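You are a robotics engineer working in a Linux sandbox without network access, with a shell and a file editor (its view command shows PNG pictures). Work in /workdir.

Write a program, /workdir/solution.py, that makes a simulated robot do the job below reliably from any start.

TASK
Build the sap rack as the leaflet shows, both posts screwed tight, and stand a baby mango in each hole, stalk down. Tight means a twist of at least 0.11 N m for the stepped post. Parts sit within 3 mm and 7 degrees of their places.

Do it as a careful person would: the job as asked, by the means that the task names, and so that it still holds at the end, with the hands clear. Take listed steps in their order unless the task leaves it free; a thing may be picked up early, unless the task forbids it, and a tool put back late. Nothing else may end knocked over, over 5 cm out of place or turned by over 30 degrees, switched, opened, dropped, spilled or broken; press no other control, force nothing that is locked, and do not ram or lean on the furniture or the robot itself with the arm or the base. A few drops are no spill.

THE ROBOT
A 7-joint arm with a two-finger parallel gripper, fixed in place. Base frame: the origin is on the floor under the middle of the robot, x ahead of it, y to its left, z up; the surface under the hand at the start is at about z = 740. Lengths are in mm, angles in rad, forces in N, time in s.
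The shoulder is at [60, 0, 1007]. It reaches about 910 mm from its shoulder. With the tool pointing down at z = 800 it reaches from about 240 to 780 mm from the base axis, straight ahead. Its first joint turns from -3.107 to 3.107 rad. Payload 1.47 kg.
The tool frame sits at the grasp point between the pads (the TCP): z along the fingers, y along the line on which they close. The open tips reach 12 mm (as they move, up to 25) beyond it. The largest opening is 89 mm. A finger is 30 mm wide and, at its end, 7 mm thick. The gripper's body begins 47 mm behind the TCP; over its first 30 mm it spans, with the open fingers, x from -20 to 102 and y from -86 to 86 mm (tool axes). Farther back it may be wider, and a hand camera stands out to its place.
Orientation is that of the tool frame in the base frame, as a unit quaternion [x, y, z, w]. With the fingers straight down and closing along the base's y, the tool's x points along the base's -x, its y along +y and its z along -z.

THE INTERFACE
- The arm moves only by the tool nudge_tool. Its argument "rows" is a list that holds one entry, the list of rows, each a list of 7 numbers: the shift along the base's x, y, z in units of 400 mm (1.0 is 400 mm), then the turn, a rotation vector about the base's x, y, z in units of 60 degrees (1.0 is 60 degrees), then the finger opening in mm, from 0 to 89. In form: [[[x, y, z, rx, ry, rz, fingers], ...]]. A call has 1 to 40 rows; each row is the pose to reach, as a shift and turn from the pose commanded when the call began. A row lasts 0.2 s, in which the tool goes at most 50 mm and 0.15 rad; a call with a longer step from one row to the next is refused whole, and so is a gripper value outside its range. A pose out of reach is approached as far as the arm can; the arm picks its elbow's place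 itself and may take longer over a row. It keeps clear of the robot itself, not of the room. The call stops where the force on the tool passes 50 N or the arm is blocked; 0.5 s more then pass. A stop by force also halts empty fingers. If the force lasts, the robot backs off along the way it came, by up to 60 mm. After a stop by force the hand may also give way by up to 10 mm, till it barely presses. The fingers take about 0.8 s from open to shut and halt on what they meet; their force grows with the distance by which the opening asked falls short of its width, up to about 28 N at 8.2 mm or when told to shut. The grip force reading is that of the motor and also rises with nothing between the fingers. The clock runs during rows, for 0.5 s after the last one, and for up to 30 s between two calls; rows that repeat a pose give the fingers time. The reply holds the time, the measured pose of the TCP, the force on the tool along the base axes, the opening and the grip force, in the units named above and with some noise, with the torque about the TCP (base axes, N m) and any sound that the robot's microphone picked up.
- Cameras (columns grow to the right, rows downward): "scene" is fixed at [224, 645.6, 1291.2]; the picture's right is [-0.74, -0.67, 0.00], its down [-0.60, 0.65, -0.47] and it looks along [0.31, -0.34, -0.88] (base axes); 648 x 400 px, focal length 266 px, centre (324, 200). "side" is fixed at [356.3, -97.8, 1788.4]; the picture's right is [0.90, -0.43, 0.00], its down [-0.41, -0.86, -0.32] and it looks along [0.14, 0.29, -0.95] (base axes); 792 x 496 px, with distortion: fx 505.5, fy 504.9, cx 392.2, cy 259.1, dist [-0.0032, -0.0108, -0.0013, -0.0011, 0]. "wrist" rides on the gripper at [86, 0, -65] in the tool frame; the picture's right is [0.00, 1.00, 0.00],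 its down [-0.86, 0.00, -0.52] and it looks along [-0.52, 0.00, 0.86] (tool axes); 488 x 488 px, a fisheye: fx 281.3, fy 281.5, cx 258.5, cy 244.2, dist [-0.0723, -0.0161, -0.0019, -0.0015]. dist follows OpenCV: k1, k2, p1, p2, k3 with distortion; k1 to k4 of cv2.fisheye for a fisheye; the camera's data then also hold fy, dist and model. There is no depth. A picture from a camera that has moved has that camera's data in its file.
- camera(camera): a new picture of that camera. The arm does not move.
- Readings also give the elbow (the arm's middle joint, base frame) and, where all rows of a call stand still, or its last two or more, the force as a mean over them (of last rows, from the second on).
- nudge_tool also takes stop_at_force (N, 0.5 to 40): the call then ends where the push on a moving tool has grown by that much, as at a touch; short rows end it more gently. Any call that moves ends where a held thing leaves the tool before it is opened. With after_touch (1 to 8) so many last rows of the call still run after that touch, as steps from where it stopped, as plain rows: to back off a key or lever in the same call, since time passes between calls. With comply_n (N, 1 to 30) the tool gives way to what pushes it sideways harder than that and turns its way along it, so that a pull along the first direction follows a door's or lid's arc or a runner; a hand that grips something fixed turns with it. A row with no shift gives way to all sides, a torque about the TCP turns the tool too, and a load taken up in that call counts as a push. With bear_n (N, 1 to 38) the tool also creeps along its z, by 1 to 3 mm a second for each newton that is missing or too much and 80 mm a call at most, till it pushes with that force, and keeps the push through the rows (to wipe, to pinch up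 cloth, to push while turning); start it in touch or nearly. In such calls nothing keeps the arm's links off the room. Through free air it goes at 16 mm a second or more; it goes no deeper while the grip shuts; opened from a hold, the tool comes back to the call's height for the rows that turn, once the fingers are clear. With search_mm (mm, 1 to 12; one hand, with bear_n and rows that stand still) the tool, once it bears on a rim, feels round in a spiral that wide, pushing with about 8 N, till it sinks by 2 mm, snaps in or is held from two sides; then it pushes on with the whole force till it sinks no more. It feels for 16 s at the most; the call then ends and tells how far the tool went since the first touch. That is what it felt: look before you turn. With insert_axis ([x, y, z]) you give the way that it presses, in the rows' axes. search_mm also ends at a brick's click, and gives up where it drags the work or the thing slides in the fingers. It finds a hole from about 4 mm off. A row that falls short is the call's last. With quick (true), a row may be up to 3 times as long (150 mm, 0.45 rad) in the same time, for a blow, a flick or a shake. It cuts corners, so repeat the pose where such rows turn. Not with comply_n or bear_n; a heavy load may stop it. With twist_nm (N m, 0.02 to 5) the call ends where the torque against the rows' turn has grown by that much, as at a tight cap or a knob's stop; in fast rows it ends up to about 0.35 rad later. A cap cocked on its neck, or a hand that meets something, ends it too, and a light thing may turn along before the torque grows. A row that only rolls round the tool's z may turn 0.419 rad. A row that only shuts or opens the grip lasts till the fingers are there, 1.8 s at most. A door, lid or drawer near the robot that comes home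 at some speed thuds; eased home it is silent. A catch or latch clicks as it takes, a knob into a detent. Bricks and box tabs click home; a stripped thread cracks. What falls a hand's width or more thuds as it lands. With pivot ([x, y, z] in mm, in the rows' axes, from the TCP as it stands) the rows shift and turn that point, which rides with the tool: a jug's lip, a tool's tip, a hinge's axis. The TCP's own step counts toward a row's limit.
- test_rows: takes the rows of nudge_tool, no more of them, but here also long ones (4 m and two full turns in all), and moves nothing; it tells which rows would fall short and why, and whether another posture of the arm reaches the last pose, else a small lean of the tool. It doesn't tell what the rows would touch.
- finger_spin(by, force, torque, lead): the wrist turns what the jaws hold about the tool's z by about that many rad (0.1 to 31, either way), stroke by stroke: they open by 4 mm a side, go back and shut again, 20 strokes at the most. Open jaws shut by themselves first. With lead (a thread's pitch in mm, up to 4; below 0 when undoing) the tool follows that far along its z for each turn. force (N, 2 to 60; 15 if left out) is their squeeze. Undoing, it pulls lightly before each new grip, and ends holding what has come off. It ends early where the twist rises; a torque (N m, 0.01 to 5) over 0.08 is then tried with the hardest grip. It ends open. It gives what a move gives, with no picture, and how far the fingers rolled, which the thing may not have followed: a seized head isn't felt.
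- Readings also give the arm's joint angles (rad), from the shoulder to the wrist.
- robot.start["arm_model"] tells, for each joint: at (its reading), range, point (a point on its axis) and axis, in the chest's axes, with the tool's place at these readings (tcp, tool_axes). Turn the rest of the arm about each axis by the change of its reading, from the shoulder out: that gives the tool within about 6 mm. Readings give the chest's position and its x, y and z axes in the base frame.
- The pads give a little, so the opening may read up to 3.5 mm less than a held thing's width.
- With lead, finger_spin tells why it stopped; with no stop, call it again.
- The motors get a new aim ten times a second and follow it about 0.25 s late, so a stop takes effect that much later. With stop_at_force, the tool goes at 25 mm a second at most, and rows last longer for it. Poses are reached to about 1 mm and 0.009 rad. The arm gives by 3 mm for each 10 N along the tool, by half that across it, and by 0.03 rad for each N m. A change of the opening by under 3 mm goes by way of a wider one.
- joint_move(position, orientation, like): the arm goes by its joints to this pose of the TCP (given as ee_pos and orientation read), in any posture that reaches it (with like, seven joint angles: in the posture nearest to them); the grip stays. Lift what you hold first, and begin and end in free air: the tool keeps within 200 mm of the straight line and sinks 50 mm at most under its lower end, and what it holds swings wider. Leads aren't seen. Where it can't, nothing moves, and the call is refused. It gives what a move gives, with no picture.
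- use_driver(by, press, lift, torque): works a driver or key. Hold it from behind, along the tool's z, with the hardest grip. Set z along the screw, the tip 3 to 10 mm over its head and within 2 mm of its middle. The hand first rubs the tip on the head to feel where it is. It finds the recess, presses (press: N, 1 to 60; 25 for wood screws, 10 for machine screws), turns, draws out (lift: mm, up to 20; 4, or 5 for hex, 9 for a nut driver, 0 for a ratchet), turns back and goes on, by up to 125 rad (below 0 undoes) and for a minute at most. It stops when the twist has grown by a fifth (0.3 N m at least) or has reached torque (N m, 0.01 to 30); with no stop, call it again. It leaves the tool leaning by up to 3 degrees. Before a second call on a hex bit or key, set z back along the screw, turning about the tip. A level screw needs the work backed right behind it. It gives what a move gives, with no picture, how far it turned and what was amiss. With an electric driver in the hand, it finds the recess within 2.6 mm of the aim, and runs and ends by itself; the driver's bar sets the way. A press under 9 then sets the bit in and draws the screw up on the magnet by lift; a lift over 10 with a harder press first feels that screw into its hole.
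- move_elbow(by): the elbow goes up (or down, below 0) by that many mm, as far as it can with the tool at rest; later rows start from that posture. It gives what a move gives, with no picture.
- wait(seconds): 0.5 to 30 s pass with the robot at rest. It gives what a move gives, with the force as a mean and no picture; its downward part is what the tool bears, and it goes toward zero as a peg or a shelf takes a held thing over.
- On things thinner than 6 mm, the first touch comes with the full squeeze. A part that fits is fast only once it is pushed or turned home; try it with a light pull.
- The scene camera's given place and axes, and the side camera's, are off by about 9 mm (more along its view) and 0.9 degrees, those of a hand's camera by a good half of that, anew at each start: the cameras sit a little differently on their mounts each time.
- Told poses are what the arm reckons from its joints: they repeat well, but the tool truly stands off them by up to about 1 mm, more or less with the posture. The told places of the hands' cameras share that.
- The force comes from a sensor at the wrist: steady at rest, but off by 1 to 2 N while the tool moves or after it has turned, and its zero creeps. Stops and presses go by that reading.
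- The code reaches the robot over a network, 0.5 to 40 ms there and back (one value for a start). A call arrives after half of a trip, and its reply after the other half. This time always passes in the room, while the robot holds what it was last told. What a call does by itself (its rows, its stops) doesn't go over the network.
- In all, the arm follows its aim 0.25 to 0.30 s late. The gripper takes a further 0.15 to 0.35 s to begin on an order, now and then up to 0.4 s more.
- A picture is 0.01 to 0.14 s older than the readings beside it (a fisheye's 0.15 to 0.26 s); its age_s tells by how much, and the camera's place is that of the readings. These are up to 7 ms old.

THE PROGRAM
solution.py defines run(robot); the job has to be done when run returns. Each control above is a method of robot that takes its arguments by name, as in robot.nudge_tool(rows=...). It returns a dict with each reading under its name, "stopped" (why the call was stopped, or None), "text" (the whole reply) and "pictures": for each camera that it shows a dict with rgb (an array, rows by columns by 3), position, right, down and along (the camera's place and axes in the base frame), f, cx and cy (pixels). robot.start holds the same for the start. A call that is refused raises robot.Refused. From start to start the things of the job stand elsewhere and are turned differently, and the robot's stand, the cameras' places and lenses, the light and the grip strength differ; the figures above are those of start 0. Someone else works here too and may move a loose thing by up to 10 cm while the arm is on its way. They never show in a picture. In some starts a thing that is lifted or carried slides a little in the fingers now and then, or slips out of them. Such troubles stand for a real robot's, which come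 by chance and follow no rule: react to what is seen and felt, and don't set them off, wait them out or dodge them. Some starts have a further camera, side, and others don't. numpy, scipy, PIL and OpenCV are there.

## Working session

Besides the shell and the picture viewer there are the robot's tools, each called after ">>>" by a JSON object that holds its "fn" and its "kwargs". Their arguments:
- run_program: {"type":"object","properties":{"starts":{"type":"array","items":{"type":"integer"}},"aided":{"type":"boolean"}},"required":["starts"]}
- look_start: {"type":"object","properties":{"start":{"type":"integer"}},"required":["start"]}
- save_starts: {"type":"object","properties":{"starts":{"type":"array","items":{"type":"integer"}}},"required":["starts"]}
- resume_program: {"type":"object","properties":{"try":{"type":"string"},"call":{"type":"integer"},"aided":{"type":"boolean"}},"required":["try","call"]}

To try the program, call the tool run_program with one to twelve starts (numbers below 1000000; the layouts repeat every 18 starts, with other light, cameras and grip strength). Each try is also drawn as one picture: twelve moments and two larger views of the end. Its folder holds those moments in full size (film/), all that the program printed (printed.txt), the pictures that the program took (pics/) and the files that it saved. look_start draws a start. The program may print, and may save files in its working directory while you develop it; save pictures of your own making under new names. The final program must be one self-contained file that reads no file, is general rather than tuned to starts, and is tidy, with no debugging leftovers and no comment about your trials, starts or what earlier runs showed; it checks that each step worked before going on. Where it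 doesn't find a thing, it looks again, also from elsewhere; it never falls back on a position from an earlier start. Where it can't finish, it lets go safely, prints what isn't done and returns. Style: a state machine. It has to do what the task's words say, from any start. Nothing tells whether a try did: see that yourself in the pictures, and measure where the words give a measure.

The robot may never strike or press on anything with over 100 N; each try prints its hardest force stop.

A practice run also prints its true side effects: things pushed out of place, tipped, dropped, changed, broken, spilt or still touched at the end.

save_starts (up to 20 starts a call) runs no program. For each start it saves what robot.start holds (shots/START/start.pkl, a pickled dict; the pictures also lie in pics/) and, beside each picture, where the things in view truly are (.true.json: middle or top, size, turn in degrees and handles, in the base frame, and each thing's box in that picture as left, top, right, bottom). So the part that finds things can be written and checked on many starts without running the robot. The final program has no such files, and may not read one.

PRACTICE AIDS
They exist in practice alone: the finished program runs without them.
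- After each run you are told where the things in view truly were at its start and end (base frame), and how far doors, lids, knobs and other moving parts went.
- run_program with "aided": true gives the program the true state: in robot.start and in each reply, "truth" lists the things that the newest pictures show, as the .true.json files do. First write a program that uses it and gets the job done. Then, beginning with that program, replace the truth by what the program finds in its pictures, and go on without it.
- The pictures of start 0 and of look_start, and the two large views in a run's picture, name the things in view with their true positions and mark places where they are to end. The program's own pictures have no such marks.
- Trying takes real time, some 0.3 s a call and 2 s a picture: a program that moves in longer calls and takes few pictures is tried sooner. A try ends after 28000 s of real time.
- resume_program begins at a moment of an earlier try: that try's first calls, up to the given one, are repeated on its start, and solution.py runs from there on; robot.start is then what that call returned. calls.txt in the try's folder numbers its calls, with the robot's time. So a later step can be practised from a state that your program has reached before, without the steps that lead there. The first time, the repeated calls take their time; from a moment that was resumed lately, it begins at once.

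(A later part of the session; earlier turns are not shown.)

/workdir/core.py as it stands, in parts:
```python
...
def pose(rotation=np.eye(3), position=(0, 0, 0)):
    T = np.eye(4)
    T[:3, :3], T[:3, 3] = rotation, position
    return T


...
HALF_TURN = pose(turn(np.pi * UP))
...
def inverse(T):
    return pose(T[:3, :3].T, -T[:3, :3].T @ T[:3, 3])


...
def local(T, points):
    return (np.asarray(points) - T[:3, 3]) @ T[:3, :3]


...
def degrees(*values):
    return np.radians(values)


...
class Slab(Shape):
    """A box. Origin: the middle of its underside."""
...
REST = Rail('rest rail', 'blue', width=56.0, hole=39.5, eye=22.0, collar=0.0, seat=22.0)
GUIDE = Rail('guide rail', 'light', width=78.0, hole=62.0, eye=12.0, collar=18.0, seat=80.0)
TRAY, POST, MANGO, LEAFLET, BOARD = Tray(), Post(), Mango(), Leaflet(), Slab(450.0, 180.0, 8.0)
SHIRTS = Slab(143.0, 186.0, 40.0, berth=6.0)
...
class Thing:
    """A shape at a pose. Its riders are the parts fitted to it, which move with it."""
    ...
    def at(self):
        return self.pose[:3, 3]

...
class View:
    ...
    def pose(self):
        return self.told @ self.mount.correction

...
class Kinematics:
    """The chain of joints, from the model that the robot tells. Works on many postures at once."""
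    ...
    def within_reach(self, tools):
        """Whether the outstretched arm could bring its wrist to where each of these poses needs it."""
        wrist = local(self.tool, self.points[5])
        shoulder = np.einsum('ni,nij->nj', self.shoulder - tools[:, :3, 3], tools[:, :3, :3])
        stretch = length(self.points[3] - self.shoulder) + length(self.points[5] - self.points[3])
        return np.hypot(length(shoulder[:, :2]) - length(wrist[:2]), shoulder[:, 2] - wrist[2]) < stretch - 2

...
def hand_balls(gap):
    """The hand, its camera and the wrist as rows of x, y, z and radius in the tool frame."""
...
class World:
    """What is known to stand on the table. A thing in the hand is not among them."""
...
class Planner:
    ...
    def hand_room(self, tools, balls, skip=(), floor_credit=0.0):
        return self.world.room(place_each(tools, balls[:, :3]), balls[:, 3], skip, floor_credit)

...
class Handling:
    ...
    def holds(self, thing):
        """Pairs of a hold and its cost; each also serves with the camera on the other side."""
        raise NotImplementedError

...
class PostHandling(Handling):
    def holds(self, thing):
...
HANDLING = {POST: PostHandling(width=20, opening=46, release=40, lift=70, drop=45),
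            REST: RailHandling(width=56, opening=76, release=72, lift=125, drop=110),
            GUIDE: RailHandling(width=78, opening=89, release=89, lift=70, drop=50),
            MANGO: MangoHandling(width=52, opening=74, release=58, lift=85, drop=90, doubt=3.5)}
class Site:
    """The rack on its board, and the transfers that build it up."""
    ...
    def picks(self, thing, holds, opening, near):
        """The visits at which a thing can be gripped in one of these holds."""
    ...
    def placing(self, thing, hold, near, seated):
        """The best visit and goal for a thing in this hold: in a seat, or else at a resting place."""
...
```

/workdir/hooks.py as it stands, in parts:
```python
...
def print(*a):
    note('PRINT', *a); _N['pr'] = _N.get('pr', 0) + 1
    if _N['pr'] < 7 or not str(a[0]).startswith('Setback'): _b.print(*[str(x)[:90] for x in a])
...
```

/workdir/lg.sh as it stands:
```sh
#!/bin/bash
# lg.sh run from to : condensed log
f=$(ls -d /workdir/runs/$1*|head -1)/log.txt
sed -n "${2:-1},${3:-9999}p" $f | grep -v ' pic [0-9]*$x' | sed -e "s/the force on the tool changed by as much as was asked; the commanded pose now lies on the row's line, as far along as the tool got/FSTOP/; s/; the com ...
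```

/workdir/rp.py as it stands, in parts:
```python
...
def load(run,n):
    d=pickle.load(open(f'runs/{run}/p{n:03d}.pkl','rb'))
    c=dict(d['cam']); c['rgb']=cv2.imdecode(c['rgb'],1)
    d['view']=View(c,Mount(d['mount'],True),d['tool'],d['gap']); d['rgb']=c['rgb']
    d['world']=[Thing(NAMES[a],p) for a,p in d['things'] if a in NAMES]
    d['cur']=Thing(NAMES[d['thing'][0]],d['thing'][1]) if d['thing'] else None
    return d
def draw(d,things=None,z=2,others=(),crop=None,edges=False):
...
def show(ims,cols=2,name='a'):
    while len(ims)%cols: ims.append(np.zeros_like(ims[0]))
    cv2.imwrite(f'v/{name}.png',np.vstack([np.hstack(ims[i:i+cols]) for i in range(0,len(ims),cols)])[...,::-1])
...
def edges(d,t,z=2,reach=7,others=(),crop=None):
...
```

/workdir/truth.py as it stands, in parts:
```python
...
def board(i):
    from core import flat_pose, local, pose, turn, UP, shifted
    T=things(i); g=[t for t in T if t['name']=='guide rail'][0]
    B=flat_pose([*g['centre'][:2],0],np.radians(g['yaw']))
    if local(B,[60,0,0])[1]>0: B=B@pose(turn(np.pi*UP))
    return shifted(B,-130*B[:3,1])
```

```bash
cd /workdir && W=170 ./lg.sh 024_start26 30 200 | grep -v 'pic [0-9]*$\|joint_'
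```

```text
 mount [-1.9 -0.4 -0.7] [-0.2 -0.1 0.4]
 p tray [ 460.2 -160.8 754. ] y-90.1 e-0.2 lk0.92 | err [ 0.2 -0.8 -2. ] true y-90 t0
 t rail [ 356.4 -178. 764.2] y92.1 e-0.1 lk0.00 | err [ 0.4 -0. -0.8] true y-88 t0
 e rail [ 590. -160.7 763.2] y89.8 e-0.1 lk0.00 | err [-0. -0.7 -1.8] true y-90 t0
 eaflet [ 792.8 -221.7 873.3] y-81.5 e-0.0 lk0.93 | err [ 1.8 -1.7 0.3] true y-81 t0
 slab [692.3 461. 710.4] y90.5 e0.0 lk0.54
 mango [458. 226.8 768.5] y4.4 e6.4 lk0.98 | err [ 1. -0.2 -2.5] true y5 t6
 mango [347.9 162.9 768.9] y81.9 e4.6 lk0.96 | err [-0.1 -0.1 -2.1] true y82 t6
 mango [ 367.3 -501.3 773.9] y-102.0 e2.0 lk0.95 | err [0.3 1.7 2.9] true y-102 t6
 mango [ 566.8 -499.3 771.6] y97.1 e10.7 lk0.84 | err [-1.2 -1.3 0.6] true y95 t6
 mango [676.7 202.3 760.2] y-42.7 e3.2 lk0.88 | err [ 2.7 0.3 -3.8] true y-40 t16
 d post [ 539.8 -595.9 795.8] y99.2 e90.0 lk0.90 | err [-0.2 0.1 -3.2] true y129 t0
 d post [405.2 378. 751.1] y79.8 e-5.8 lk0.90 | err [ 1.2 -0. -1.9] true y174 t96
 cpu 24s
== choose after #32
== locate after #32
 #33 nudge_ t74 [ 447.5 -219.1 929.4] F[-0.4 0.1 0.3] g88.7/0.0 
 >locate d post [ 539.2 -597.1 795.6] y-23.3 e89.9 lk0.89 | err [-0.8 -1.1 -3.4] true y129 t0
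 plan cost 11.7 slant 25 roll -0 cam True pull None
== grasp after #41
 #42 nudge_ t91 [ 539.9 -572.7 906.7] F[-0.3 0.1 0.4] g45.9/0.0 
 #46 nudge_ t94 [ 539.2 -590.4 867.2] F[-0.1 0. 0.1] g45.9/0.0 sf5 
 #49 nudge_ t99 [ 539.3 -590.5 828.4] F[0.4 0. 0. ] g45.9/0.1 sf5 
 #50 nudge_ t101 [ 539.3 -590.5 828.5] F[ 0.3 0.1 -0.1] g20.7/25.9 
 #51 nudge_ t102 [ 539.2 -590.4 842.6] F[-0.1 -0.2 -0.3] g20.7/25.8 sf4.5 
 #52 nudge_ t104 [ 539.5 -590.1 896.9] F[ 0. -0.2 -0.3] g20.7/25.8 
 >grasp d post [ 539.3 -596.8 797.5] y-100.5 e89.4 lk0.92 | err [ -0.7 -0.8 -69.5] true y129 t0
== carry after #52
 >see_in_hand d post [ 539.6 -595.5 866.4] y-84.1 e89.6 lk0.97 | err [-0.4 0.5 -0.6] true y129 t0
 inhand [30. 0. 76.1] [ 0.2 0.2 -0.3]
 >see_in_hand d post [ 459.3 -252.1 845.6] y-105.1 e89.2 lk0.94 | err [-0.7 -0.1 -1.4] true y99 t0
 inhand [29.7 -0.2 75.9] [ 0.2 0.7 -0.3]
 #60 nudge_ t113 [ 463.1 -244.7 876. ] F[-0.2 -0.4 -0.3] g20.7/26.2 
 goal [ 459.9 -250.7 749.7] p tray [ 460.2 -160.8 754. ] y-90.1 e-0.2 lk0.92 | err [ 0.2 -0.8 -2. ] true y-90 t0
== set_down after #60
 #61 nudge_ t115 [ 461.8 -245.7 849.4] F[-0.1 -0.1 -0.1] g20.7/26.1 sf4 
 #62 nudge_ t116 [ 463.4 -245.4 838.5] F[ 0.1 0.3 -0.2] g20.7/25.7 sf4 
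 #63 nudge_ t118 [ 463.3 -245.2 832.3] F[-0.1 -0.3 0.3] g20.7/26.2 sf2.5 stopped in row 7: FSTOP 
 #64 nudge_ t120 [ 463.3 -245.2 832.3] F[ 0.1 -0.1 0.1] g45.6/0.0 
 #65 nudge_ t121 [ 462.8 -245.1 875.7] F[ 0. -0.3 0.2] g45.6/0.1 
== locate after #65
 #66 nudge_ t123 [ 462.9 -245. 875.8] F[ 0. -0.1 0. ] g88.7/0.0 
 >locate d post [ 459.8 -251.1 801.1] y-144.7 e89.7 lk0.91 | err [-0.2 -0.1 -1.9] true y98 t0
 plan cost 0.4 slant 0 roll -0 cam False pull None
== grasp after #72
 #73 nudge_ t130 [ 483.1 -250.4 912.7] F[-0. 0. 0.] g46.2/0.0 
 #77 nudge_ t134 [ 459.4 -251.4 858.7] F[ 0.1 -0.2 -0.2] g46.2/0.0 sf5 
 #80 nudge_ t139 [ 460.1 -251.3 820.1] F[0.3 0. 0.1] g46.2/0.1 sf5 
 #81 nudge_ t141 [ 460.2 -251.4 820.3] F[0.1 0. 0.1] g20.7/26.0 
 #82 nudge_ t142 [ 460.2 -251.5 834.4] F[-0.1 -0.1 -0.4] g20.7/25.4 sf4.5 
 #83 nudge_ t144 [ 459.3 -251.4 890. ] F[ 0. 0.1 -0.2] g20.7/25.7 
 >grasp d post [ 459.8 -251.3 801.6] y-167.4 e89.4 lk0.94 | err [ 0.8 -0.3 -71.4] true y98 t0
== carry after #83
 >see_in_hand d post [ 459.8 -251.6 871.7] y175.6 e89.4 lk0.89 | err [ 0.8 -0.6 -1.3] true y98 t0
 inhand [ 1.1 0.1 69.1] [ 0. 0.7 -0.1]
 >see_in_hand d post [ 460.8 -367.7 845.6] y-29.4 e89.1 lk1.00 | err [ 0.8 -0.7 -0.4] true y98 t1
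 inhand [ 1. 0.1 68.5] [-0. -0.1 -0.1]
 #89 nudge_ t150 [ 457.4 -369.7 863.3] F[ 0. -0.1 -0.1] g20.7/26.2 
 goal [ 459. -368.3 749.5] p tray [ 459.6 -160.3 754.1] y-90.2 e-0.2 lk0.91 | err [-0.4 -0.3 -1.9] true y-90 t0
== screw after #89
 #90 nudge_ t152 [ 457.5 -367.7 842. ] F[-0.2 -0.2 -0.4] g20.7/26.2 sf4 
 #91 nudge_ t153 [ 458.3 -367.7 832.2] F[ 0. 0. -0.3] g20.7/25.8 sf4 
 #92 nudge_ t155 [ 459. -368.8 829.1] F[ 1.2 -0.3 -0.3] g20.7/26.1 sf2.5 stopped in row 5: FSTOP 
 #93 nudge_ t157 [ 457.8 -368.8 823.6] F[ 0.9 -0.1 0.3] g20.7/26.1 sf6 stopped in row 8: FSTOP 
 #94 nudge_ t158 [ 458.3 -368.6 828.1] F[-2.2 -1.3 -0.2] g20.7/25.7 
 #95 nudge_ t160 [ 458.2 -368.9 823.5] F[-2.5 -0.6 0.5] g20.7/25.9 sf6 stopped in row 7: FSTOP 
 #96 nudge_ t161 [ 457.8 -367.7 828.3] F[-0.8 -3. -1.3] g20.7/26.1 
 #97 nudge_ t164 [ 456.9 -367.8 823.7] F[ 0.4 -2.3 0.6] g20.7/26.2 sf6 stopped in row 8: FSTOP 
 #98 nudge_ t165 [ 457.5 -367.5 828. ] F[-0.6 -4.7 -1.8] g20.7/26.0 
 #99 nudge_ t166 [ 457.9 -368.1 823.8] F[-1. -3.6 -0.5] g20.7/26.0 sf6 stopped in row 6: FSTOP 
 #100 nudge_ t168 [ 457.6 -367.7 828.3] F[-0.7 -3. -0.5] g20.7/26.0 
 #101 nudge_ t170 [ 458. -368.3 823.7] F[-0.8 -0.6 0.5] g20.7/25.7 sf6 stopped in row 8: FSTOP 
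 #102 nudge_ t171 [ 457.6 -367. 829. ] F[ 2.5 -4.3 -2. ] g20.7/26.0 
 #103 nudge_ t173 [ 457.1 -366.6 823.8] F[ 1.7 -4. -1.7] g20.7/25.9 sf6 stopped in row 6: FSTOP 
 #104 nudge_ t174 [ 457.3 -368.5 828.3] F[-2.2 1. -0.5] g20.7/26.0 
 #105 nudge_ t176 [ 458.2 -368.9 824. ] F[-2.3 1.9 1. ] g20.7/26.6 sf6 stopped in row 6: FSTOP 
 #106 nudge_ t178 [ 460.3 -367.9 826.8] F[-3.6 2.4 -1.6] g20.7/25.8 
 #107 nudge_ t179 [ 461.4 -368.3 824.5] F[-0.7 0.3 0.2] g20.7/25.4 sf6 stopped in row 7: FSTOP 
 #108 nudge_ t181 [ 456.3 -368.5 831.4] F[2.7 0.2 1.9] g20.7/25.9 
 #109 nudge_ t183 [ 456.1 -367.4 823.6] F[2.7 0.8 0.2] g20.7/25.9 sf6 stopped in row 7: FSTOP 
 #110 nudge_ t185 [ 456.8 -366.9 829.1] F[-2.5 -1. -0.5] g20.7/25.9 
 #111 nudge_ t186 [ 457.6 -367.2 823.6] F[-1.3 -2.3 -1.4] g20.7/25.9 sf6 stopped in row 6: FSTOP 
 #112 nudge_ t188 [ 457.5 -368.3 828.7] F[-0.4 2.1 -0.8] g20.7/26.0 
 #113 nudge_ t190 [ 457.2 -368.5 823.7] F[0.1 3.7 0.2] g20.7/26.1 sf6 stopped in row 6: FSTOP 
 #114 nudge_ t191 [ 455.9 -367.1 829.8] F[ 0.7 -1.5 1.3] g20.7/25.8 
 #115 nudge_ t193 [ 455.1 -367.5 823.8] F[ 0. -2.9 0.8] g20.7/25.8 sf6 stopped in row 7: FSTOP 
 #116 nudge_ t195 [ 460.3 -369.1 829.6] F[-2. 2.9 0. ] g20.7/25.8 
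 #117 nudge_ t196 [ 460.4 -368.9 823.9] F[-3.3 3.8 0.4] g20.7/25.8 sf6 stopped in row 6: FSTOP 
PRINT Setback: the stepped post does not go down to its place.
== recover after #117
 #118 nudge_ t198 [ 457.3 -371.4 863.4] F[ 0. 0. -0.2] g20.7/26.4 
== carry after #118
 >see_in_hand d post [ 458.7 -371.7 845.6] y20.1 e89.6 lk1.00 | err [ 1.7 -0.7 -0.4] true y97 t1
 inhand [ 1.3 0.3 68.6] [-0.3 -0.3 -0.1]
 >see_in_hand d post [ 459.2 -368.7 845.4] y-118.6 e89.9 lk1.00 | err [ 2.2 -0.7 0.4] true y97 t1
 inhand [ 1.7 0.2 68.5] [-0.3 -0.4 -0.1]
 #124 nudge_ t202 [ 457.1 -368.3 862.8] F[ 0.2 0.1 -0.1] g20.7/25.9 
 goal [ 458.6 -368.3 749.5] p tray [ 459.4 -160.3 754.1] y-90.2 e-0.2 lk0.89 | err [-0.6 0.7 -1.9] true y-90 t0
== screw after #124
 #125 nudge_ t204 [ 456.3 -367.8 842.4] F[-0.4 -0.1 -0.1] g20.7/25.4 sf4 
 #126 nudge_ t205 [ 456.3 -367.9 831.8] F[ 0.1 0.1 -0.4] g20.7/26.1 sf4 
 #127 nudge_ t206 [ 457.3 -368.2 830.2] F[ 0.6 -1. -0.1] g20.7/25.9 sf2.5 stopped in row 4: FSTOP 
 #128 nudge_ t209 [ 457.6 -369.1 823.9] F[ 2.6 -3.3 0.1] g20.7/26.5 sf6 stopped in row 9: FSTOP 
 #129 nudge_ t210 [ 454.4 -368. 827.4] F[-2.2 -2. -0.2] g20.7/25.9 
 #130 nudge_ t212 [ 454.7 -368.3 824.1] F[-0.6 -0.2 0.4] g20.7/26.2 sf6 stopped in row 6: FSTOP 
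 #131 nudge_ t213 [ 454.3 -368.4 829. ] F[-0.5 -0.1 -0.6] g20.7/25.5 
 #132 nudge_ t215 [ 454. -368.6 823.9] F[-0.4 -0.3 0.5] g20.7/26.2 sf6 stopped in row 5: FSTOP 
 #133 nudge_ t216 [ 457.3 -367.4 828.2] F[-2.3 -2.1 -0.4] g20.7/25.9 
 #134 nudge_ t218 [ 457.3 -367.5 823.9] F[-1.8 -2.3 -0.3] g20.7/26.1 sf6 stopped in row 7: FSTOP 
 #135 nudge_ t220 [ 457.3 -367.7 829.1] F[-0.6 -1. -0.8] g20.7/25.7 
 #136 nudge_ t222 [ 457. -368.1 823.9] F[ 0. -0.1 1.1] g20.7/26.3 sf6 stopped in row 7: FSTOP 
 #137 nudge_ t223 [ 455.4 -367.8 830.3] F[-1. 0.2 1.6] g20.7/25.9 
 #138 nudge_ t225 [ 454.5 -367.4 824. ] F[-0.5 -0.5 0.8] g20.7/25.6 sf6 stopped in row 7: FSTOP 
 #139 nudge_ t226 [ 458.2 -368.8 829.6] F[-2.4 1.9 -0.1] g20.7/26.4 
 #140 nudge_ t228 [ 458.1 -368.3 823.9] F[-1.5 0.4 -0.8] g20.7/25.8 sf6 stopped in row 6: FSTOP 
 #141 nudge_ t229 [ 459.6 -368.1 826.4] F[ 0.1 2.7 -6.7] g20.7/26.4 
 #142 nudge_ t231 [ 460.7 -368.9 823.9] F[-1.2 2.6 -1.6] g20.7/26.4 sf6 stopped in row 7: FSTOP 
 #143 nudge_ t234 [ 452.5 -368.4 828.6] F[ 1. -2. 0.5] g20.7/26.2 
 #144 nudge_ t236 [ 452.2 -368.8 823.9] F[ 0.9 -1.1 1. ] g20.7/26.1 sf6 stopped in row 7: FSTOP 
 #145 nudge_ t237 [ 455.1 -365.3 824.7] F[-0.4 -4.5 -6. ] g20.7/25.8 
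 #146 nudge_ t239 [ 455.3 -365.2 824. ] F[ 0.1 -0.6 0.8] g20.7/26.5 sf6 stopped in row 6: FSTOP 
 #147 nudge_ t240 [ 454.2 -368.6 827.2] F[-1.1 4.4 -0.6] g20.7/26.0 
 #148 nudge_ t242 [ 454.9 -368.4 824.5] F[ 0. 0.2 -0.3] g20.7/26.0 sf6 stopped in row 5: FSTOP 
 #149 nudge_ t244 [ 454.6 -366.7 828.8] F[ 0.3 -2.6 -1.2] g20.7/25.5 
 #150 nudge_ t246 [ 454.4 -366.4 824.7] F[ 0.7 -2.4 0.6] g20.7/26.0 sf6 stopped in row 8: FSTOP 
 #151 nudge_ t247 [ 456.3 -368.3 827. ] F[-4. 0.6 -1.3] g20.7/26.0 
 #152 nudge_ t249 [ 458.1 -368.8 824.8] F[-2.1 1.9 1.3] g20.7/25.4 sf6 stopped in row 6: FSTOP 
PRINT Setback: the stepped post does not go down to its place.
== recover after #152
 #153 nudge_ t251 [ 458.7 -370.3 863.1] F[ 0.1 0. -0.4] g20.7/25.5 
== carry after #153
 >see_in_hand d post [ 460.8 -370.7 846.1] y-30.1 e85.2 lk1.00 | err [ 1.8 -0.7 0.1] true y96 t4
 inhand [-2.4 -0.3 68.9] [ 0.4 -5.1 -0. ]
 >see_in_hand d post [ 459.4 -369.6 846.1] y-48.9 e88.1 lk0.95 | err [ 2.4 -2.6 0.1] true y66 t0
 inhand [-2.9 -0.6 68.2] [ 0.5 -7. -0. ]
 #159 nudge_ t256 [ 454.8 -364. 862.3] F[-0.2 -0.1 -0.5] g20.7/26.2 
 goal [ 458.5 -368.3 749.5] p tray [ 459.2 -160.3 754.1] y-90.2 e-0.2 lk0.40 | err [ 2.2 -2.3 -1.9] true y-91 t0
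== screw after #159
 #160 nudge_ t258 [ 454.6 -364.9 841.1] F[0.1 0.2 0. ] g20.7/25.7 sf4 
 #161 nudge_ t259 [ 454.9 -364.7 831.9] F[-0.1 0. 0.2] g20.7/25.8 sf4 
 #162 nudge_ t260 [ 454.9 -364.7 831.9] F[0. 0.1 0.2] g20.7/25.8 sf2.5 stopped in row 3: FSTOP 
```

```bash
cd /workdir && W=150 ./lg.sh 024_start26 222 285; echo; W=190 ./lg.sh 024_start34 46 62;  W=190 ./lg.sh 024_start34 149 158; W=190 ./lg.sh 024_start50 28 43;  W=190 ./lg.sh 024_start50 96 104
```

```text
 #184 nudge_ t296 [ 452. -363.4 826.6] F[ 0.3 -3.6 -5.4] g20.7/25.6 
 #185 nudge_ t298 [ 451.7 -363.9 824.2] F[-0.7 -2.3 -1.4] g20.7/25.9 sf6 stopped in row 7: FSTOP 
 #186 nudge_ t299 [ 457.9 -363.8 827.2] F[-0.3 1.5 -6.5] g20.7/26.1 
 #187 nudge_ t301 [ 458.2 -364.5 824.1] F[-1.7 4.3 -2.4] g20.7/26.0 sf6 stopped in row 5: FSTOP 
PRINT Setback: the stepped post does not go down to its place.
== recover after #187
 #188 nudge_ t302 [ 454.1 -364.1 859.3] F[-0.4 3.1 -8.1] g21.1/26.0 
== put_back after #188
 #189 joint_ t303 [ 459.4 -265.5 896. ] F[ 1. -20.3 -1.6] g23.1/25.2 dq0.05 J[-0.6 0.1 0. 2.2 -0. 0.9 -0.3] 
 #190 nudge_ t305 [ 459.8 -267.6 889.8] F[ 0.6 -2.2 -6.8] g22.8/25.7 sf3 stopped in row 4: FSTOP 
 #191 nudge_ t307 [ 459.7 -267.5 890. ] F[-0.1 -0.5 -1.4] g45.6/0.0 
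 #192 nudge_ t308 [ 460.1 -249.5 891.5] F[-0.2 -0.1 -0.2] g45.6/0.1 
== choose after #192
== locate after #192
 #193 nudge_ t311 [ 460.1 -249.8 891.5] F[-0.2 -0.1 -0.3] g88.7/0.1 
 #194 joint_ t312 [ 459.7 -250.3 960.1] F[ 0.1 -0.1 -0.1] g88.7/0.0 dq0.01 J[-0.6 -0.1 0. 2.2 -0. 0.9 -0.2] 
 #195 joint_ t314 [545.8 74.8 959.4] F[ 0.5 0. -0.1] g88.7/0.0 dq0.03 J[ 0.2 0. -0. 2. -0.2 1. -0.6] 
 #196 joint_ t315 [391.6 387.5 959.6] F[0. 0.1 0. ] g88.7/0.1 dq0.05 J[ 0.9 0.2 0.1 1.9 -0.3 1.2 -0.9] 
 #197 joint_ t316 [391.6 387.2 874. ] F[ 0.1 -0.2 -0.1] g88.7/0.0 dq0.06 J[ 0.9 0.3 0.1 1.9 -0.3 1.1 -0.9] 
 #199 pic 27
 #200 joint_ t319 [415.2 387.3 874.2] F[0. 0.1 0. ] g88.7/0.0 dq0.01 J[ 0.9 0.5 -0. 1.6 -0. 1.3 -0.2] 
 #202 pic 28
 >locate d post [400.5 360.5 758.4] y-106.5 e5.6 lk0.22 | err [ 10.5 -29.5 5.4] true y-43 t96
 plan cost 0.4 slant 0 roll -0 cam False pull None
== choose after #202
== locate after #202
 #203 nudge_ t326 [414.8 387.2 873.9] F[-0.2 0.1 -0.1] g88.7/0.1 
 #204 joint_ t328 [567.1 73.4 929.8] F[-0.4 0.2 -0.4] g88.7/0.1 dq0.01 J[ 0.3 0.4 -0.1 1.7 -0.1 1.4 -0.6] 
 #205 joint_ t330 [ 481.4 -257.5 982.4] F[-0.1 0.2 -0.3] g88.7/0.0 dq0.01 J[-0.3 0.2 -0.1 1.7 -0.2 1.4 -0.9] 
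 #207 pic 29
 #208 joint_ t334 [ 481.3 -281. 983.9] F[-0.1 -0.1 -0.3] g88.7/0.0 dq0.02 J[-0.6 0.4 -0. 1.5 -0. 1.6 -0.1] 
 #210 pic 30
 >locate d post [ 460.9 -270.8 872.8] y5.1 e83.7 lk0.19 | err [-7.1 12.2 66.8] true y60 t0
 plan cost 0.4 slant 0 roll -0 cam False pull None
== choose after #210
== locate after #210
 #211 nudge_ t341 [ 481.4 -280.9 983.8] F[-0.1 -0.1 -0.3] g88.7/0.2 
 #212 joint_ t342 [ 487.1 -271.1 911.7] F[0.3 0. 0. ] g88.7/0.1 dq0.03 J[-0.5 0.3 0.1 1.8 -0.3 1.2 -0.9] 
 #214 pic 31
 #215 joint_ t346 [ 428.9 -310.4 890.7] F[ 0.1 -0.1 -0.2] g88.7/0.0 dq0.02 J[-0.9 0.3 0.1 1.9 0.4 1.2 -1.7] 
 #216 joint_ t347 [ 369.2 -340.1 839.1] F[-0.3 -0.3 -0.3] g88.7/0.0 dq0.02 J[-1.3 0.4 0.1 2.2 1.1 1.2 -2.5] 
 #218 pic 32
 >locate d post [ 468.3 -282.9 804.1] y47.0 e89.7 lk0.82 | err [ 0.3 0.1 -1.9] true y60 t0
 plan cost 1.6 slant 0 roll 0 cam True pull None
== grasp after #218
 #219 nudge_ t350 [ 369.1 -339.9 838.9] F[-0.3 -0.4 -0.2] g45.9/0.0 
 #220 joint_ t352 [ 419.2 -314.9 925.3] F[-0.1 -0.4 -0.3] g45.9/0.0 dq0.07 J[-1. 0.1 0.1 2.1 0.5 1.1 -1.7] 
 #221 joint_ t354 [ 468.2 -282.1 892.6] F[-0.3 0.5 -0.1] g45.9/0.2 dq0.06 J[-0.6 0.2 0. 2.1 -0. 0.9 -0.9] 
 #223 pic 33
 #224 nudge_ t357 [ 467.5 -283. 862.6] F[ 0.3 -0.4 0.2] g45.9/0.1 sf5 
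 #226 pic 34
 #227 nudge_ t361 [ 468.1 -283.5 823.8] F[0.2 0. 0.2] g45.9/0.1 sf5 
 #228 nudge_ t363 [ 468.1 -283.3 823.9] F[-0.3 0.8 0.4] g20.7/25.1 
 #229 nudge_ t364 [ 467.1 -283. 824.1] F[-2.5 0.9 0. ] g20.7/26.2 sf4.5 stopped in row 2: FSTOP 
 #230 nudge_ t366 [ 468.5 -283.6 824. ] F[-0.8 0.4 -0.1] g45.6/0.0 
 #231 nudge_ t368 [ 467.7 -282.4 893.5] F[-0.1 -0.1 -0.1] g45.6/0.0 
 >grasp d post [ 467.1 -282.7 805.5] y-165.0 e89.6 lk0.88 | err [ 0.1 0.3 -0.5] true y60 t0
PRINT Setback: the stepped post is caught.
== recover after #231
== choose after #231
== locate after #231
 #232 nudge_ t371 [ 467.7 -282.4 893.1] F[ 0. -0.1 -0.1] g88.7/0.1 
 #233 joint_ t372 [ 486.5 -271.2 915.7] F[ 0.4 0.2 -0.7] g88.7/0.1 dq0.05 J[-0.5 0.3 0.1 1.8 -0.3 1.2 -0.9] 
 #235 pic 35

== choose after #34
== locate after #34
 #35 nudge_ t81 [474.6 240. 930.3] F[-0.4 -0.4 -0.3] g88.8/0.1 
 #36 joint_ t84 [684.4 225.7 829.4] F[-0.4 0.1 0.4] g88.8/0.0 dq0.00 J[ 0.1 0.8 0.2 2.1 -0.3 -0.7 -0. ] 
 #38 pic 11
 #39 joint_ t87 [734.4 255.9 891.8] F[-0.5 -0.9 -0.4] g88.8/0.0 dq0.01 J[ 0.3 0.7 0.1 1.4 -0. 0.7 -0.2] 
 #41 pic 12
 >locate d post [782.6 282.5 792. ] y-13.7 e89.9 lk0.79 | err [-1.4 -0.5 1. ] true y100 t0
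 plan cost 11.6 slant 25 roll -0 cam False pull None
== grasp after #41
 #42 nudge_ t95 [734.8 255.5 891.8] F[-0.5 -0.4 -0.2] g46.0/0.0 
 #43 joint_ t96 [777.5 278.8 892.7] F[-0.8 -0.3 -0.1] g46.0/0.2 dq0.00 J[ 0.3 0.9 0. 1.2 0.1 0.7 -0.2] 
 #45 pic 13
 >grasp d post [782.8 282.7 791.9] y7.5 e89.7 lk0.42 | err [-1.2 -0.3 0.9] true y100 t0
PRINT Setback: the stepped post may have been moved.
== recover after #45
 #46 nudge_ t98 [777.3 279. 893.5] F[-0.4 -0.4 -0.2] g46.0/0.1 
== locate after #117
 #118 nudge_ t278 [317.1 390. 911. ] F[-0.1 0.2 -0. ] g88.8/0.1 
 #119 joint_ t283 [324.8 687.8 875. ] F[1. 1. 0.2] g88.8/0.1 dq0.05 J[ 1.2 0.9 0.2 1. -0.4 1. -2.2] 
 #121 pic 28
 #122 joint_ t286 [245.4 647.5 863.3] F[0.5 0.6 0.3] g88.8/0.1 dq0.06 J[ 1.1 0.6 0.1 1.6 0.8 0.8 -2.3] 
 #123 joint_ t288 [344.2 540.9 856.6] F[0.1 0.5 0.3] g88.8/0.1 dq0.02 J[ 1. 0.4 -0.1 2.1 2.1 0.6 -2.5] 
 #125 pic 29
 >locate d post [349.5 707.4 752.8] y57.8 e-5.7 lk0.78 | err [-1.5 -0.6 -0.2] true y127 t96
PRINT Setback: the stepped post cannot be reached.
== recover after #125
== map_out after #31
 mount [ 4.4 -0.1 6.1] [-0.2 -0.5 -0.1]
 p tray [473.7 318.2 754.8] y-45.0 e-0.2 lk0.99 | err [-0.3 0.2 -1.2] true y-45 t0
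 t rail [396.9 182.2 760.7] y142.1 e-0.1 lk0.00 | err [-0.1 0.2 -1.3] true y142 t10
 e rail [565.3 410.1 763.1] y135.0 e-0.0 lk0.00 | err [-0.7 0.1 -1.9] true y-45 t0
 eaflet [718.9 549.5 873.1] y-43.8 e0.0 lk0.95 | err [0.9 1.5 0.1] true y-44 t0
 slab [194.8 912.1 739.3] y135.3 e0.0 lk0.64
 mango [317.7 640.2 769.7] y-37.8 e8.2 lk0.97 | err [ 0.7 0.2 -1.3] true y-37 t6
 mango [165. 467.4 769.6] y127.3 e3.6 lk0.98 | err [-1. 0.4 -1.4] true y127 t6
 mango [197.8 590.2 768.9] y49.8 e7.1 lk0.99 | err [-0.2 0.2 -2.1] true y50 t6
 mango [651.1 11.4 769.7] y-58.2 e8.7 lk0.86 | err [ 0.1 0.4 -1.3] true y-57 t6
 mango [789.6 155. 772.2] y142.4 e9.9 lk0.86 | err [ 0.6 -1. 1.2] true y140 t6
 d post [ 92.6 686.4 751.9] y149.1 e-5.7 lk0.95 | err [-0.4 -0.6 -1.1] true y-166 t96
 d post [565. -26. 797.2] y37.2 e89.9 lk0.79 | err [-0. 0. -1.8] true y40 t0
 cpu 23s
== choose after #31
== locate after #75
 #76 nudge_ t215 [355.5 431. 911.1] F[ 0.6 0.2 -0.2] g89.0/0.0 
 #77 joint_ t217 [124. 669. 875.3] F[ 1.2 -0.2 0.6] g89.0/0.0 dq0.01 J[1.4 0.7 0.1 1.3 0.3 1. 1.8] 
 #79 pic 19
 #80 joint_ t222 [ 94.9 668.5 876.2] F[ 0.2 0.1 -0.2] g89.0/0.1 dq0.03 J[ 1.5 0.8 0.1 1.1 -0.1 1.2 0.5] 
 #82 pic 20
 >locate d post [ 92.9 687.1 752.8] y149.1 e-5.5 lk0.95 | err [-0.1 0.1 -0.2] true y-166 t96
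PRINT Setback: the stepped post cannot be reached.
== recover after #82
```

```bash
cd /workdir && cat > snap.py <<'E'
from core import *
import pickle,glob,time
np.set_printoptions(precision=1, suppress=True, linewidth=200)
_SH = {'rest': REST, 'guide': GUIDE, 'tray': TRAY, 'post': POST, 'mango': MANGO, 'leaflet': LEAFLET, 'board': BOARD, 'shirts': SHIRTS}
def snap(run,call):
    d=pickle.load(open(f'runs/{run}/s_{call:04d}.pkl','rb')); st=pickle.load(open(f'shots/{int(run.split("start")[1])%18}/start.pkl','rb'))
    al=[]
    for k,v in d['things']:
        t=Thing(_SH[k] if isinstance(k,str) else Slab(*k),v['pose']); vars(t).update(v); al.append(t)
    W=World(); W.things=al[:d['n']]; P=Planner(Kinematics(st),W); S=Site(P,al[d['rack']]); S.board=al[d['board']]; S.rack.riders=[al[k] for k in d['riders']]
    return S,(None if d['thing'] is None else al[d['thing']]),d
Q=np.array([0.8,0,0,1.9,0,1.1,0])
def why(S,t,holds,opening):
    P=S.planner; H=HANDLING[t.shape]
    tools=np.array([t.pose@h@w for h,c in holds for w in (pose(),HALF_TURN)]); wr=P.kinematics.within_reach(tools)
    print(' holds',len(tools),'reach',wr.sum()); ok=wr.copy(); allt=S.world.things
    for o in [None]+list(allt):
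        S.world.things=[o] if o else []
        r=np.minimum(P.hand_room(tools,hand_balls(opening),(),1.0),P.hand_room(tools,hand_balls(round(H.width)),[t],1.0))
        if o is None: base=wr&(r>=3.5); print('  floor ok',base.sum())
        elif (base&(r<3.5)).any(): print('  ',o.shape.name,o.at.round(),'kills',(base&(r<3.5)).sum())
        ok&=r>=3.5
    S.world.things=allt
    pk=S.picks(t,holds,opening,Q); print(' free',ok.sum(),'picks',len(pk))
    for p in pk[:6]:
        hold=inverse(t.pose)@p.tool; print('   slant %.0f cost %.0f'%(np.degrees(np.arccos(-hold[2,2])),p.cost),[(lambda x:x and round(x[0].cost))(S.placing(t,hold,p.joints,s)) for s in (True,False)])
E
cat > t34.py <<'E'
from snap import *
for run,c in (('024_start34',125),('024_start50',82)):
    S,t,d=snap(run,c); print(run,t.at,local(S.board.pose,t.middle)); why(S,t,HANDLING[POST].holds(t),46)
E
python3 t34.py; python3 - <<'E'
import sys; sys.path.insert(0,'/workdir')
from rp import *
show([draw(load('024_start34',28),z=1),draw(load('024_start34',29),z=1),draw(load('024_start50',19),z=1),draw(load('024_start50',20),z=1)])
E
```

```text
024_start34 [322.5 664.5 757.9] [-360.2  226.4   13.9]
 holds 168 reach 48
  floor ok 16
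   leaflet [520. 526. 740.] kills 16
   baby mango [282. 605. 770.] kills 8
 free 0 picks 0
024_start50 [136.4 661.  757.7] [-519.6   -5.7   13.8]
 holds 168 reach 72
  floor ok 22
   slab [195. 912. 739.] kills 22
   baby mango [198. 590. 769.] kills 4
 free 0 picks 0
```

View /workdir/v/a.png

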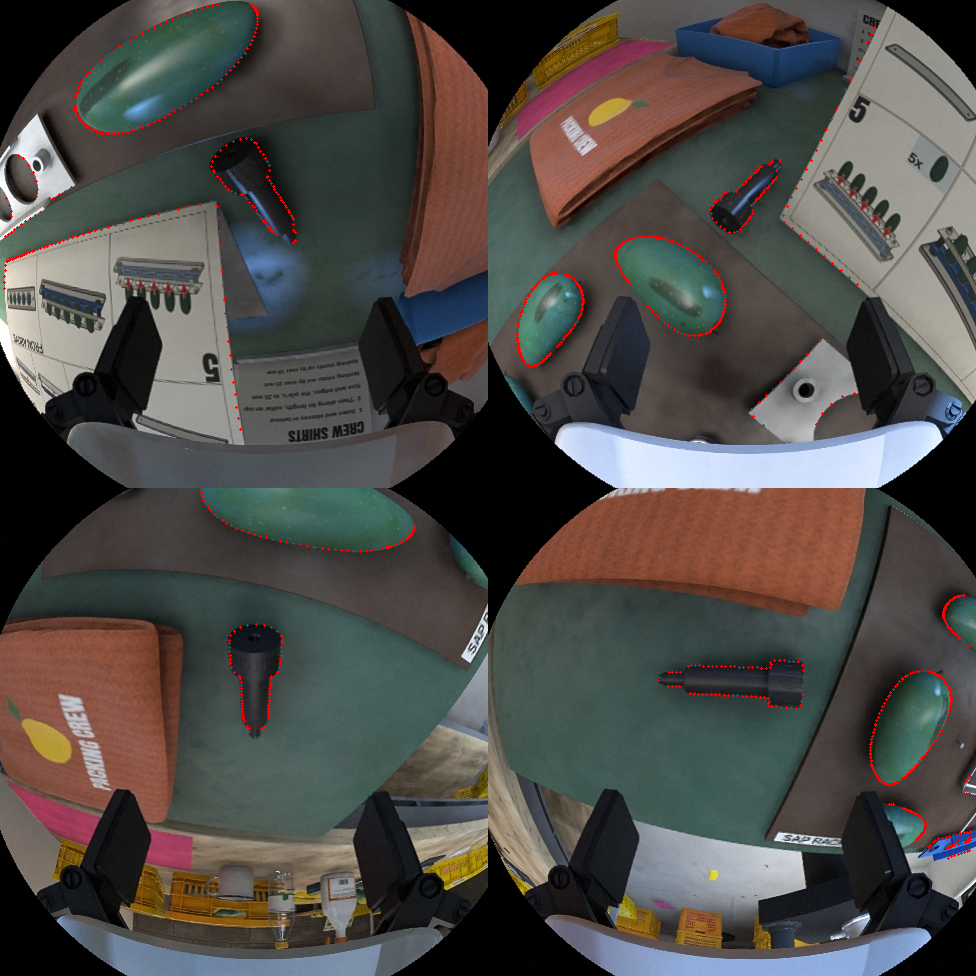

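```bash
cd /workdir && W=175 ./lg.sh 024_start31 139 222 | grep -v 'pic [0-9]*$\|joint_\|nudge_'; W=175 ./lg.sh 024_start31 660 690 | grep -v 'pic [0-9]*$\|joint_'; for s in 42 46 40; do echo; grep -A1 '>check_mango\|^== inspect\|^== straighten' runs/024_start$s/log.txt | grep -v '^--\|joint_\|nudge_' | sed 's/.*mango \(\[[^]]*\]\).* e\(.*\) lk\(....\) | err \(.*\) true y.* t\(.*\)/\1 e\2 \3 \4 t\5/; s/.*>rack.*local/   local/; s/  */ /g' | tr '\n' ' ' | sed 's/\] \[\([ -]*[0-9][0-9][0-9]\)/]\n[\1/g; s/== /\n== /g' ; done
```

```text
== locate after #110
 >locate d post [470.4 777.2 791.8] y1.9 e89.8 lk0.84 | err [-0.6 -0.8 0.8] true y-113 t0
 plan cost 12.6 slant 60 roll -0 cam False pull None
== grasp after #118
 >grasp d post [470.4 777.1 791.9] y-22.9 e89.8 lk0.15 | err [-0.6 -0.9 0.9] true y-113 t0
PRINT Setback: the stepped post may have been moved.
== recover after #122
== choose after #123
== locate after #123
 >locate d post [470.7 777.5 791.1] y35.4 e89.7 lk0.97 | err [-0.3 -0.5 0.1] true y-113 t0
 plan cost 13.4 slant 60 roll -0 cam False pull None
== grasp after #133
 >grasp d post [470.9 777.7 790.9] y43.2 e89.3 lk0.43 | err [ -0.1 0.7 -69.1] true y-113 t0
== carry after #145
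 >see_in_hand d post [469.7 777.8 859.7] y58.7 e89.2 lk0.55 | err [-1.3 -0.2 -0.3] true y-113 t0
 inhand [-60.5 -0.4 49. ] [ 0. -0.7 -0.3]
 >see_in_hand d post [440.7 351.5 835.6] y-43.9 e86.9 lk0.70 | err [ 1.7 -1.5 -11.4] true y142 t1
 inhand [-70.4 0.2 55.1] [-0.3 -3.7 -0.9]
 >see_in_hand d post [439.8 349. 835.2] y-80.5 e85.6 lk0.70 | err [ 3.8 -6. -23.8] true y162 t4
 inhand [-80.4 1.5 61.5] [ 0.9 -6.8 1.5]
 >see_in_hand d post [504.2 287.3 835.1] y-54.1 e87.2 lk0.70 | err [ 3.2 -12.7 -34.9] true y143 t7
 inhand [-90.7 1.5 67.3] [ 0.8 -9.5 1.3]
PRINT Setback: the stepped post cannot be brought to its place.
== recover after #159
== carry after #159
 >see_in_hand d post [504.2 287.2 835. ] y-53.6 e87.1 lk0.65 | err [ 3.2 -12.8 -35. ] true y143 t7
 inhand [-90.7 1.6 67.4] [ 0.8 -9.5 1.3]
 >see_in_hand d post [442.5 351.5 835.8] y-24.3 e87.3 lk0.68 | err [ 12.5 -14.5 -46.2] true y163 t10
 inhand [-100.5 1.8 73.5] [ 0.5 -12.1 0.6]
 >see_in_hand d post [439. 354.3 847.2] y78.1 e89.8 lk0.63 | err [ 8. -19.7 -44.8] true y143 t12
 inhand [-100.8 1.9 73.6] [ 0.4 -12.1 0.4]
 goal [438.9 354.3 751.1] p tray [438.9 354.3 755.1] y-44.9 e0.0 lk0.96 | err [-0.1 0.3 -0.9] true y-45 t0
== set_down after #168
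== locate after #173
 >see_in_hand mango [441.8 351. 950. ] y-140.2 e-78.8 lk0.77 | err [ 0.8 0. -0. ] true y-136 t79
 inhand [ 3.5 0.5 16.2] [-3.7 -0.6 -0.3]
 #553 nudge_ t944 [427.6 343.4 958.5] F[ 0.3 -0.8 -3.5] g51.2/12.7 
 goal [440.9 350.7 860.2] p tray [440.6 351.9 754.9] y-44.8 e0.0 lk0.79 | err [ 0.6 -0.1 -1.1] true y-45 t0
== stand after #553
 #554 nudge_ t948 [428.2 344. 903. ] F[ 0. -0.1 -1.6] g51.2/12.9 sf4 
 #555 nudge_ t949 [428.4 343.7 894.1] F[ 0.3 0. -1.7] g51.2/12.2 sf4 
 #556 nudge_ t953 [428.5 344.2 868.1] F[-0.5 0.1 -1.5] g51.2/12.8 sf2.5 
 #557 nudge_ t955 [428.5 344.2 868.1] F[-0.3 0.1 -0.4] g57.7/0.1 
 #558 nudge_ t957 [427.6 343.5 958.9] F[-0.3 0.2 0.1] g57.7/0.0 
== check_mango after #558
 #559 nudge_ t958 [427.6 343.5 958.9] F[-0.4 0.1 0.2] g88.8/0.0 
 >check_mango mango [446.9 351.6 818.1] y-160.4 e-80.6 lk0.86 | err [ 0.9 -0.4 -1.9] true y-152 t79
 >rack p tray [440.9 352.7 754.9] y-44.9 e0.0 lk0.76 | err [ 0.9 0.7 -1.1] true y-45 t0 local [ 5.1 3.5 71.2] [8.8 3.1]
== choose after #565
== inspect after #565
 #575 nudge_ t977 [ 510.3 271. 1031.8] F[-1.5 1.4 2.4] g88.8/0.0 
PRINT The sap rack is built and filled, but 1 mango(es) still lean.
END 575 calls 116 pics 3 setbacks cpu 87

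[403.1 457.8 819.8] e-85.4 0.78 [ 0.1 -1.2 -1.2] t91  local [-149.2 -1.6 73.2] [-4.6 -0.6] 
== straighten after #244 [403.5 461.6 819.5] e-86.5 0.89 [ 0.5 0.6 -1.5] t88  local [-151.4 1.5 72.6] [-1.3 3.2]
[562.8 294.2 819.5] e-82.9 0.81 [-0.2 -0.8 -1.5] t97  local [79.1 -4.3 72.3] [-3.2 -6.3] 
== straighten after #306 [563.9 299.1 819.2] e-88.1 0.74 [-0.1 0.1 -1.8] t91  local [76.6 0. 72. ] [-1.8 0.6]
[455.2 406.3 819.6] e-84.6 0.89 [ 0.2 -0.7 -1.4] t93  local [-76.2 -1.1 72.6] [-5.4 0.4]
[618.7 247.8 819.1] e-84.8 0.82 [ 0.7 -0.2 -1.9] t86  local [151.5 2.5 72.3] [-0.8 5.2] 
== straighten after #441 [618.1 245.7 818.8] e-87.5 0.69 [ 1.1 0.7 -2.2] t88  local [152.4 0.4 71.8] [-1. 2.3]
[508.7 353.1 819.3] e-84.6 0.75 [-0.3 0.1 -1.7] t91  local [-0.8 -0.9 72.1] [-4.9 2.4] 
== inspect after #559 [403.5 460.8 820.2] e-86.0 0.76 [ 0.5 -0.2 -0.8] t90  local [-151.3 0.4 73.3] [-2. 3.5] 
== inspect after #575 [454.2 405.6 819. ] e-83.7 0.76 [ 0.2 -0.4 -2. ] t94  local [-76.4 -2.6 72.1] [-6.2 -1.1] 
== straighten after #601 [456.7 407.8 818.8] e-86.0 0.76 [ 0.7 -0.2 -1.2] t89  local [-76.2 0.7 71.7] [-3. 2.7] 
== inspect after #614 [618.1 246.2 818.8] e-85.4 0.73 [ 1.1 0.2 -2.2] t87  local [152.2 0.8 71.4] [-1.5 4.4] 
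== inspect after #630 
[259.9 457.2 818.1] e-88.5 0.81 [ 0.9 -0.8 -2.9] t91  local [-150.1 -2.3 71.5] [-1. 1.1] 
== straighten after #246 [259.8 458.6 819.4] e-86.9 0.81 [ 0.8 -0.4 -0.6] t91  local [-151.3 -1.1 72.8] [-1.7 2.6]
[313.8 406. 819.7] e-86.5 0.85 [-0.2 -1. -0.3] t91  local [-75.6 -0.2 73.1] [-1.1 3.3]
[367.6 351.7 818.3] e-85.4 0.81 [ 0.6 -1.3 -1.7] t91  local [ 0.6 -0.8 71.9] [-2.5 3.8]
[420.3 296.8 819.2] e-84.9 0.77 [-0.7 -1.2 -1.8] t94  local [76.7 -2.3 72.9] [-4.9 -1.2]
[479.7 250.9 823.1] e-77.3 0.77 [ 0.7 -0.1 -1.9] t75  local [151.4 7. 76.7] [ 5.4 11.4] 
== straighten after #487 [477.1 245.1 819.4] e-84.9 0.81 [ 1.1 0.1 -1.6] t90  local [153.5 0.7 72.9] [-5.1 0.2] 
== inspect after #500 [258.1 459.1 818.2] e-82.7 0.83 [ 1.1 -0.9 -1.8] t93  local [-152.8 -2.3 71.6] [-5.6 4.6] 
== straighten after #526 [261.7 459. 819.6] e-87.5 0.81 [ 0.7 0. -0.4] t88  local [-150.4 0.4 72.7] [0.9 2.3] 
== inspect after #539 [313.9 405.8 818. ] e-85.2 0.84 [ 0.9 -1.2 -2. ] t90  local [-76.1 -0.5 71.5] [-2.5 4.1] 
== inspect after #555 [366. 352.4 818.7] e-82.2 0.78 [ 0. -0.6 -1.3] t92  local [-1.5 -1.3 72.3] [-5.4 5.6] 
== straighten after #581 [368.3 351. 819.6] e-86.3 0.76 [ 0.3 -1. -0.4] t90  local [ 1. -0.6 72.8] [-2.5 2.7] 
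== inspect after #594 
[ 458.4 -236. 819.9] e-84.5 0.91 [-0.6 -0. -1.1] t93  local [76.8 -1.1 72.6] [-3.8 4. ]
[458.6 -6.9 819.7] e-85.2 0.90 [-0.4 0.1 -0.3] t88  local [-152.5 -1.1 72.7] [-2.5 -4.1]
[ 458. -311.4 820.3] e-83.2 0.92 [-0. -0.4 -0.7] t93  local [152. -1.5 73.3] [-2.2 6.4] 
== straighten after #398 [ 459. -312.9 820.4] e-87.2 0.88 [-1. 0.1 -0.6] t90  local [153.5 -0.3 73.4] [0.4 2.8]
[462.2 -82.3 819.7] e-86.5 0.88 [ 0.2 -0.3 -1.3] t94  local [-76.9 2.6 72.8] [ 2.9 -1.9] 
== straighten after #462 [459.7 -82. 819.2] e-87.6 0.95 [-0.3 -0. -1.8] t90  local [-77. 0.3 72.5] [-1. -2.1]
[ 459.3 -158.7 819.9] e-86.8 0.89 [ 0.3 0.3 -0.1] t89  local [-0.4 -0.4 72.9] [ 0.7 -3.1] 
== inspect after #552 [ 459.5 -235.4 819.5] e-83.8 0.90 [-0.5 -0.4 -0.5] t90  local [76.4 0.1 72.5] [-1.3 6.1] 
== inspect after #568 
```

```bash
cd /workdir && cat > t35.py <<'E'
from rp import *
run=sys.argv[1]; ims=[]
for n in map(int,sys.argv[2:]):
    d=load(run,n); t=d['cur']
    if d['hold'] is not None: t.pose=d['tool']@inverse(d['hold'])
    ims.append(edges(d,t,2,reach=4,crop=(t.middle,165),others=d['world'] if d['hold'] is not None else ()))
show(ims,3)
E
grep -n 'pic ' runs/024_start31/log.txt | awk -F: '$1>139 && $1<200' | tr '\n' ' '; python3 t35.py 024_start31 25 28 29 30 31 32
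```

```text
143:  #115 pic 21 145:  #118 pic 22 151:  #122 pic 23 162:  #129 pic 24 165:  #133 pic 25 172:  #138 pic 26 174:  #141 pic 27 181:  #147 pic 28 188:  #153 pic 29 192:  #156 pic 30 196:  #159 pic 31 
```

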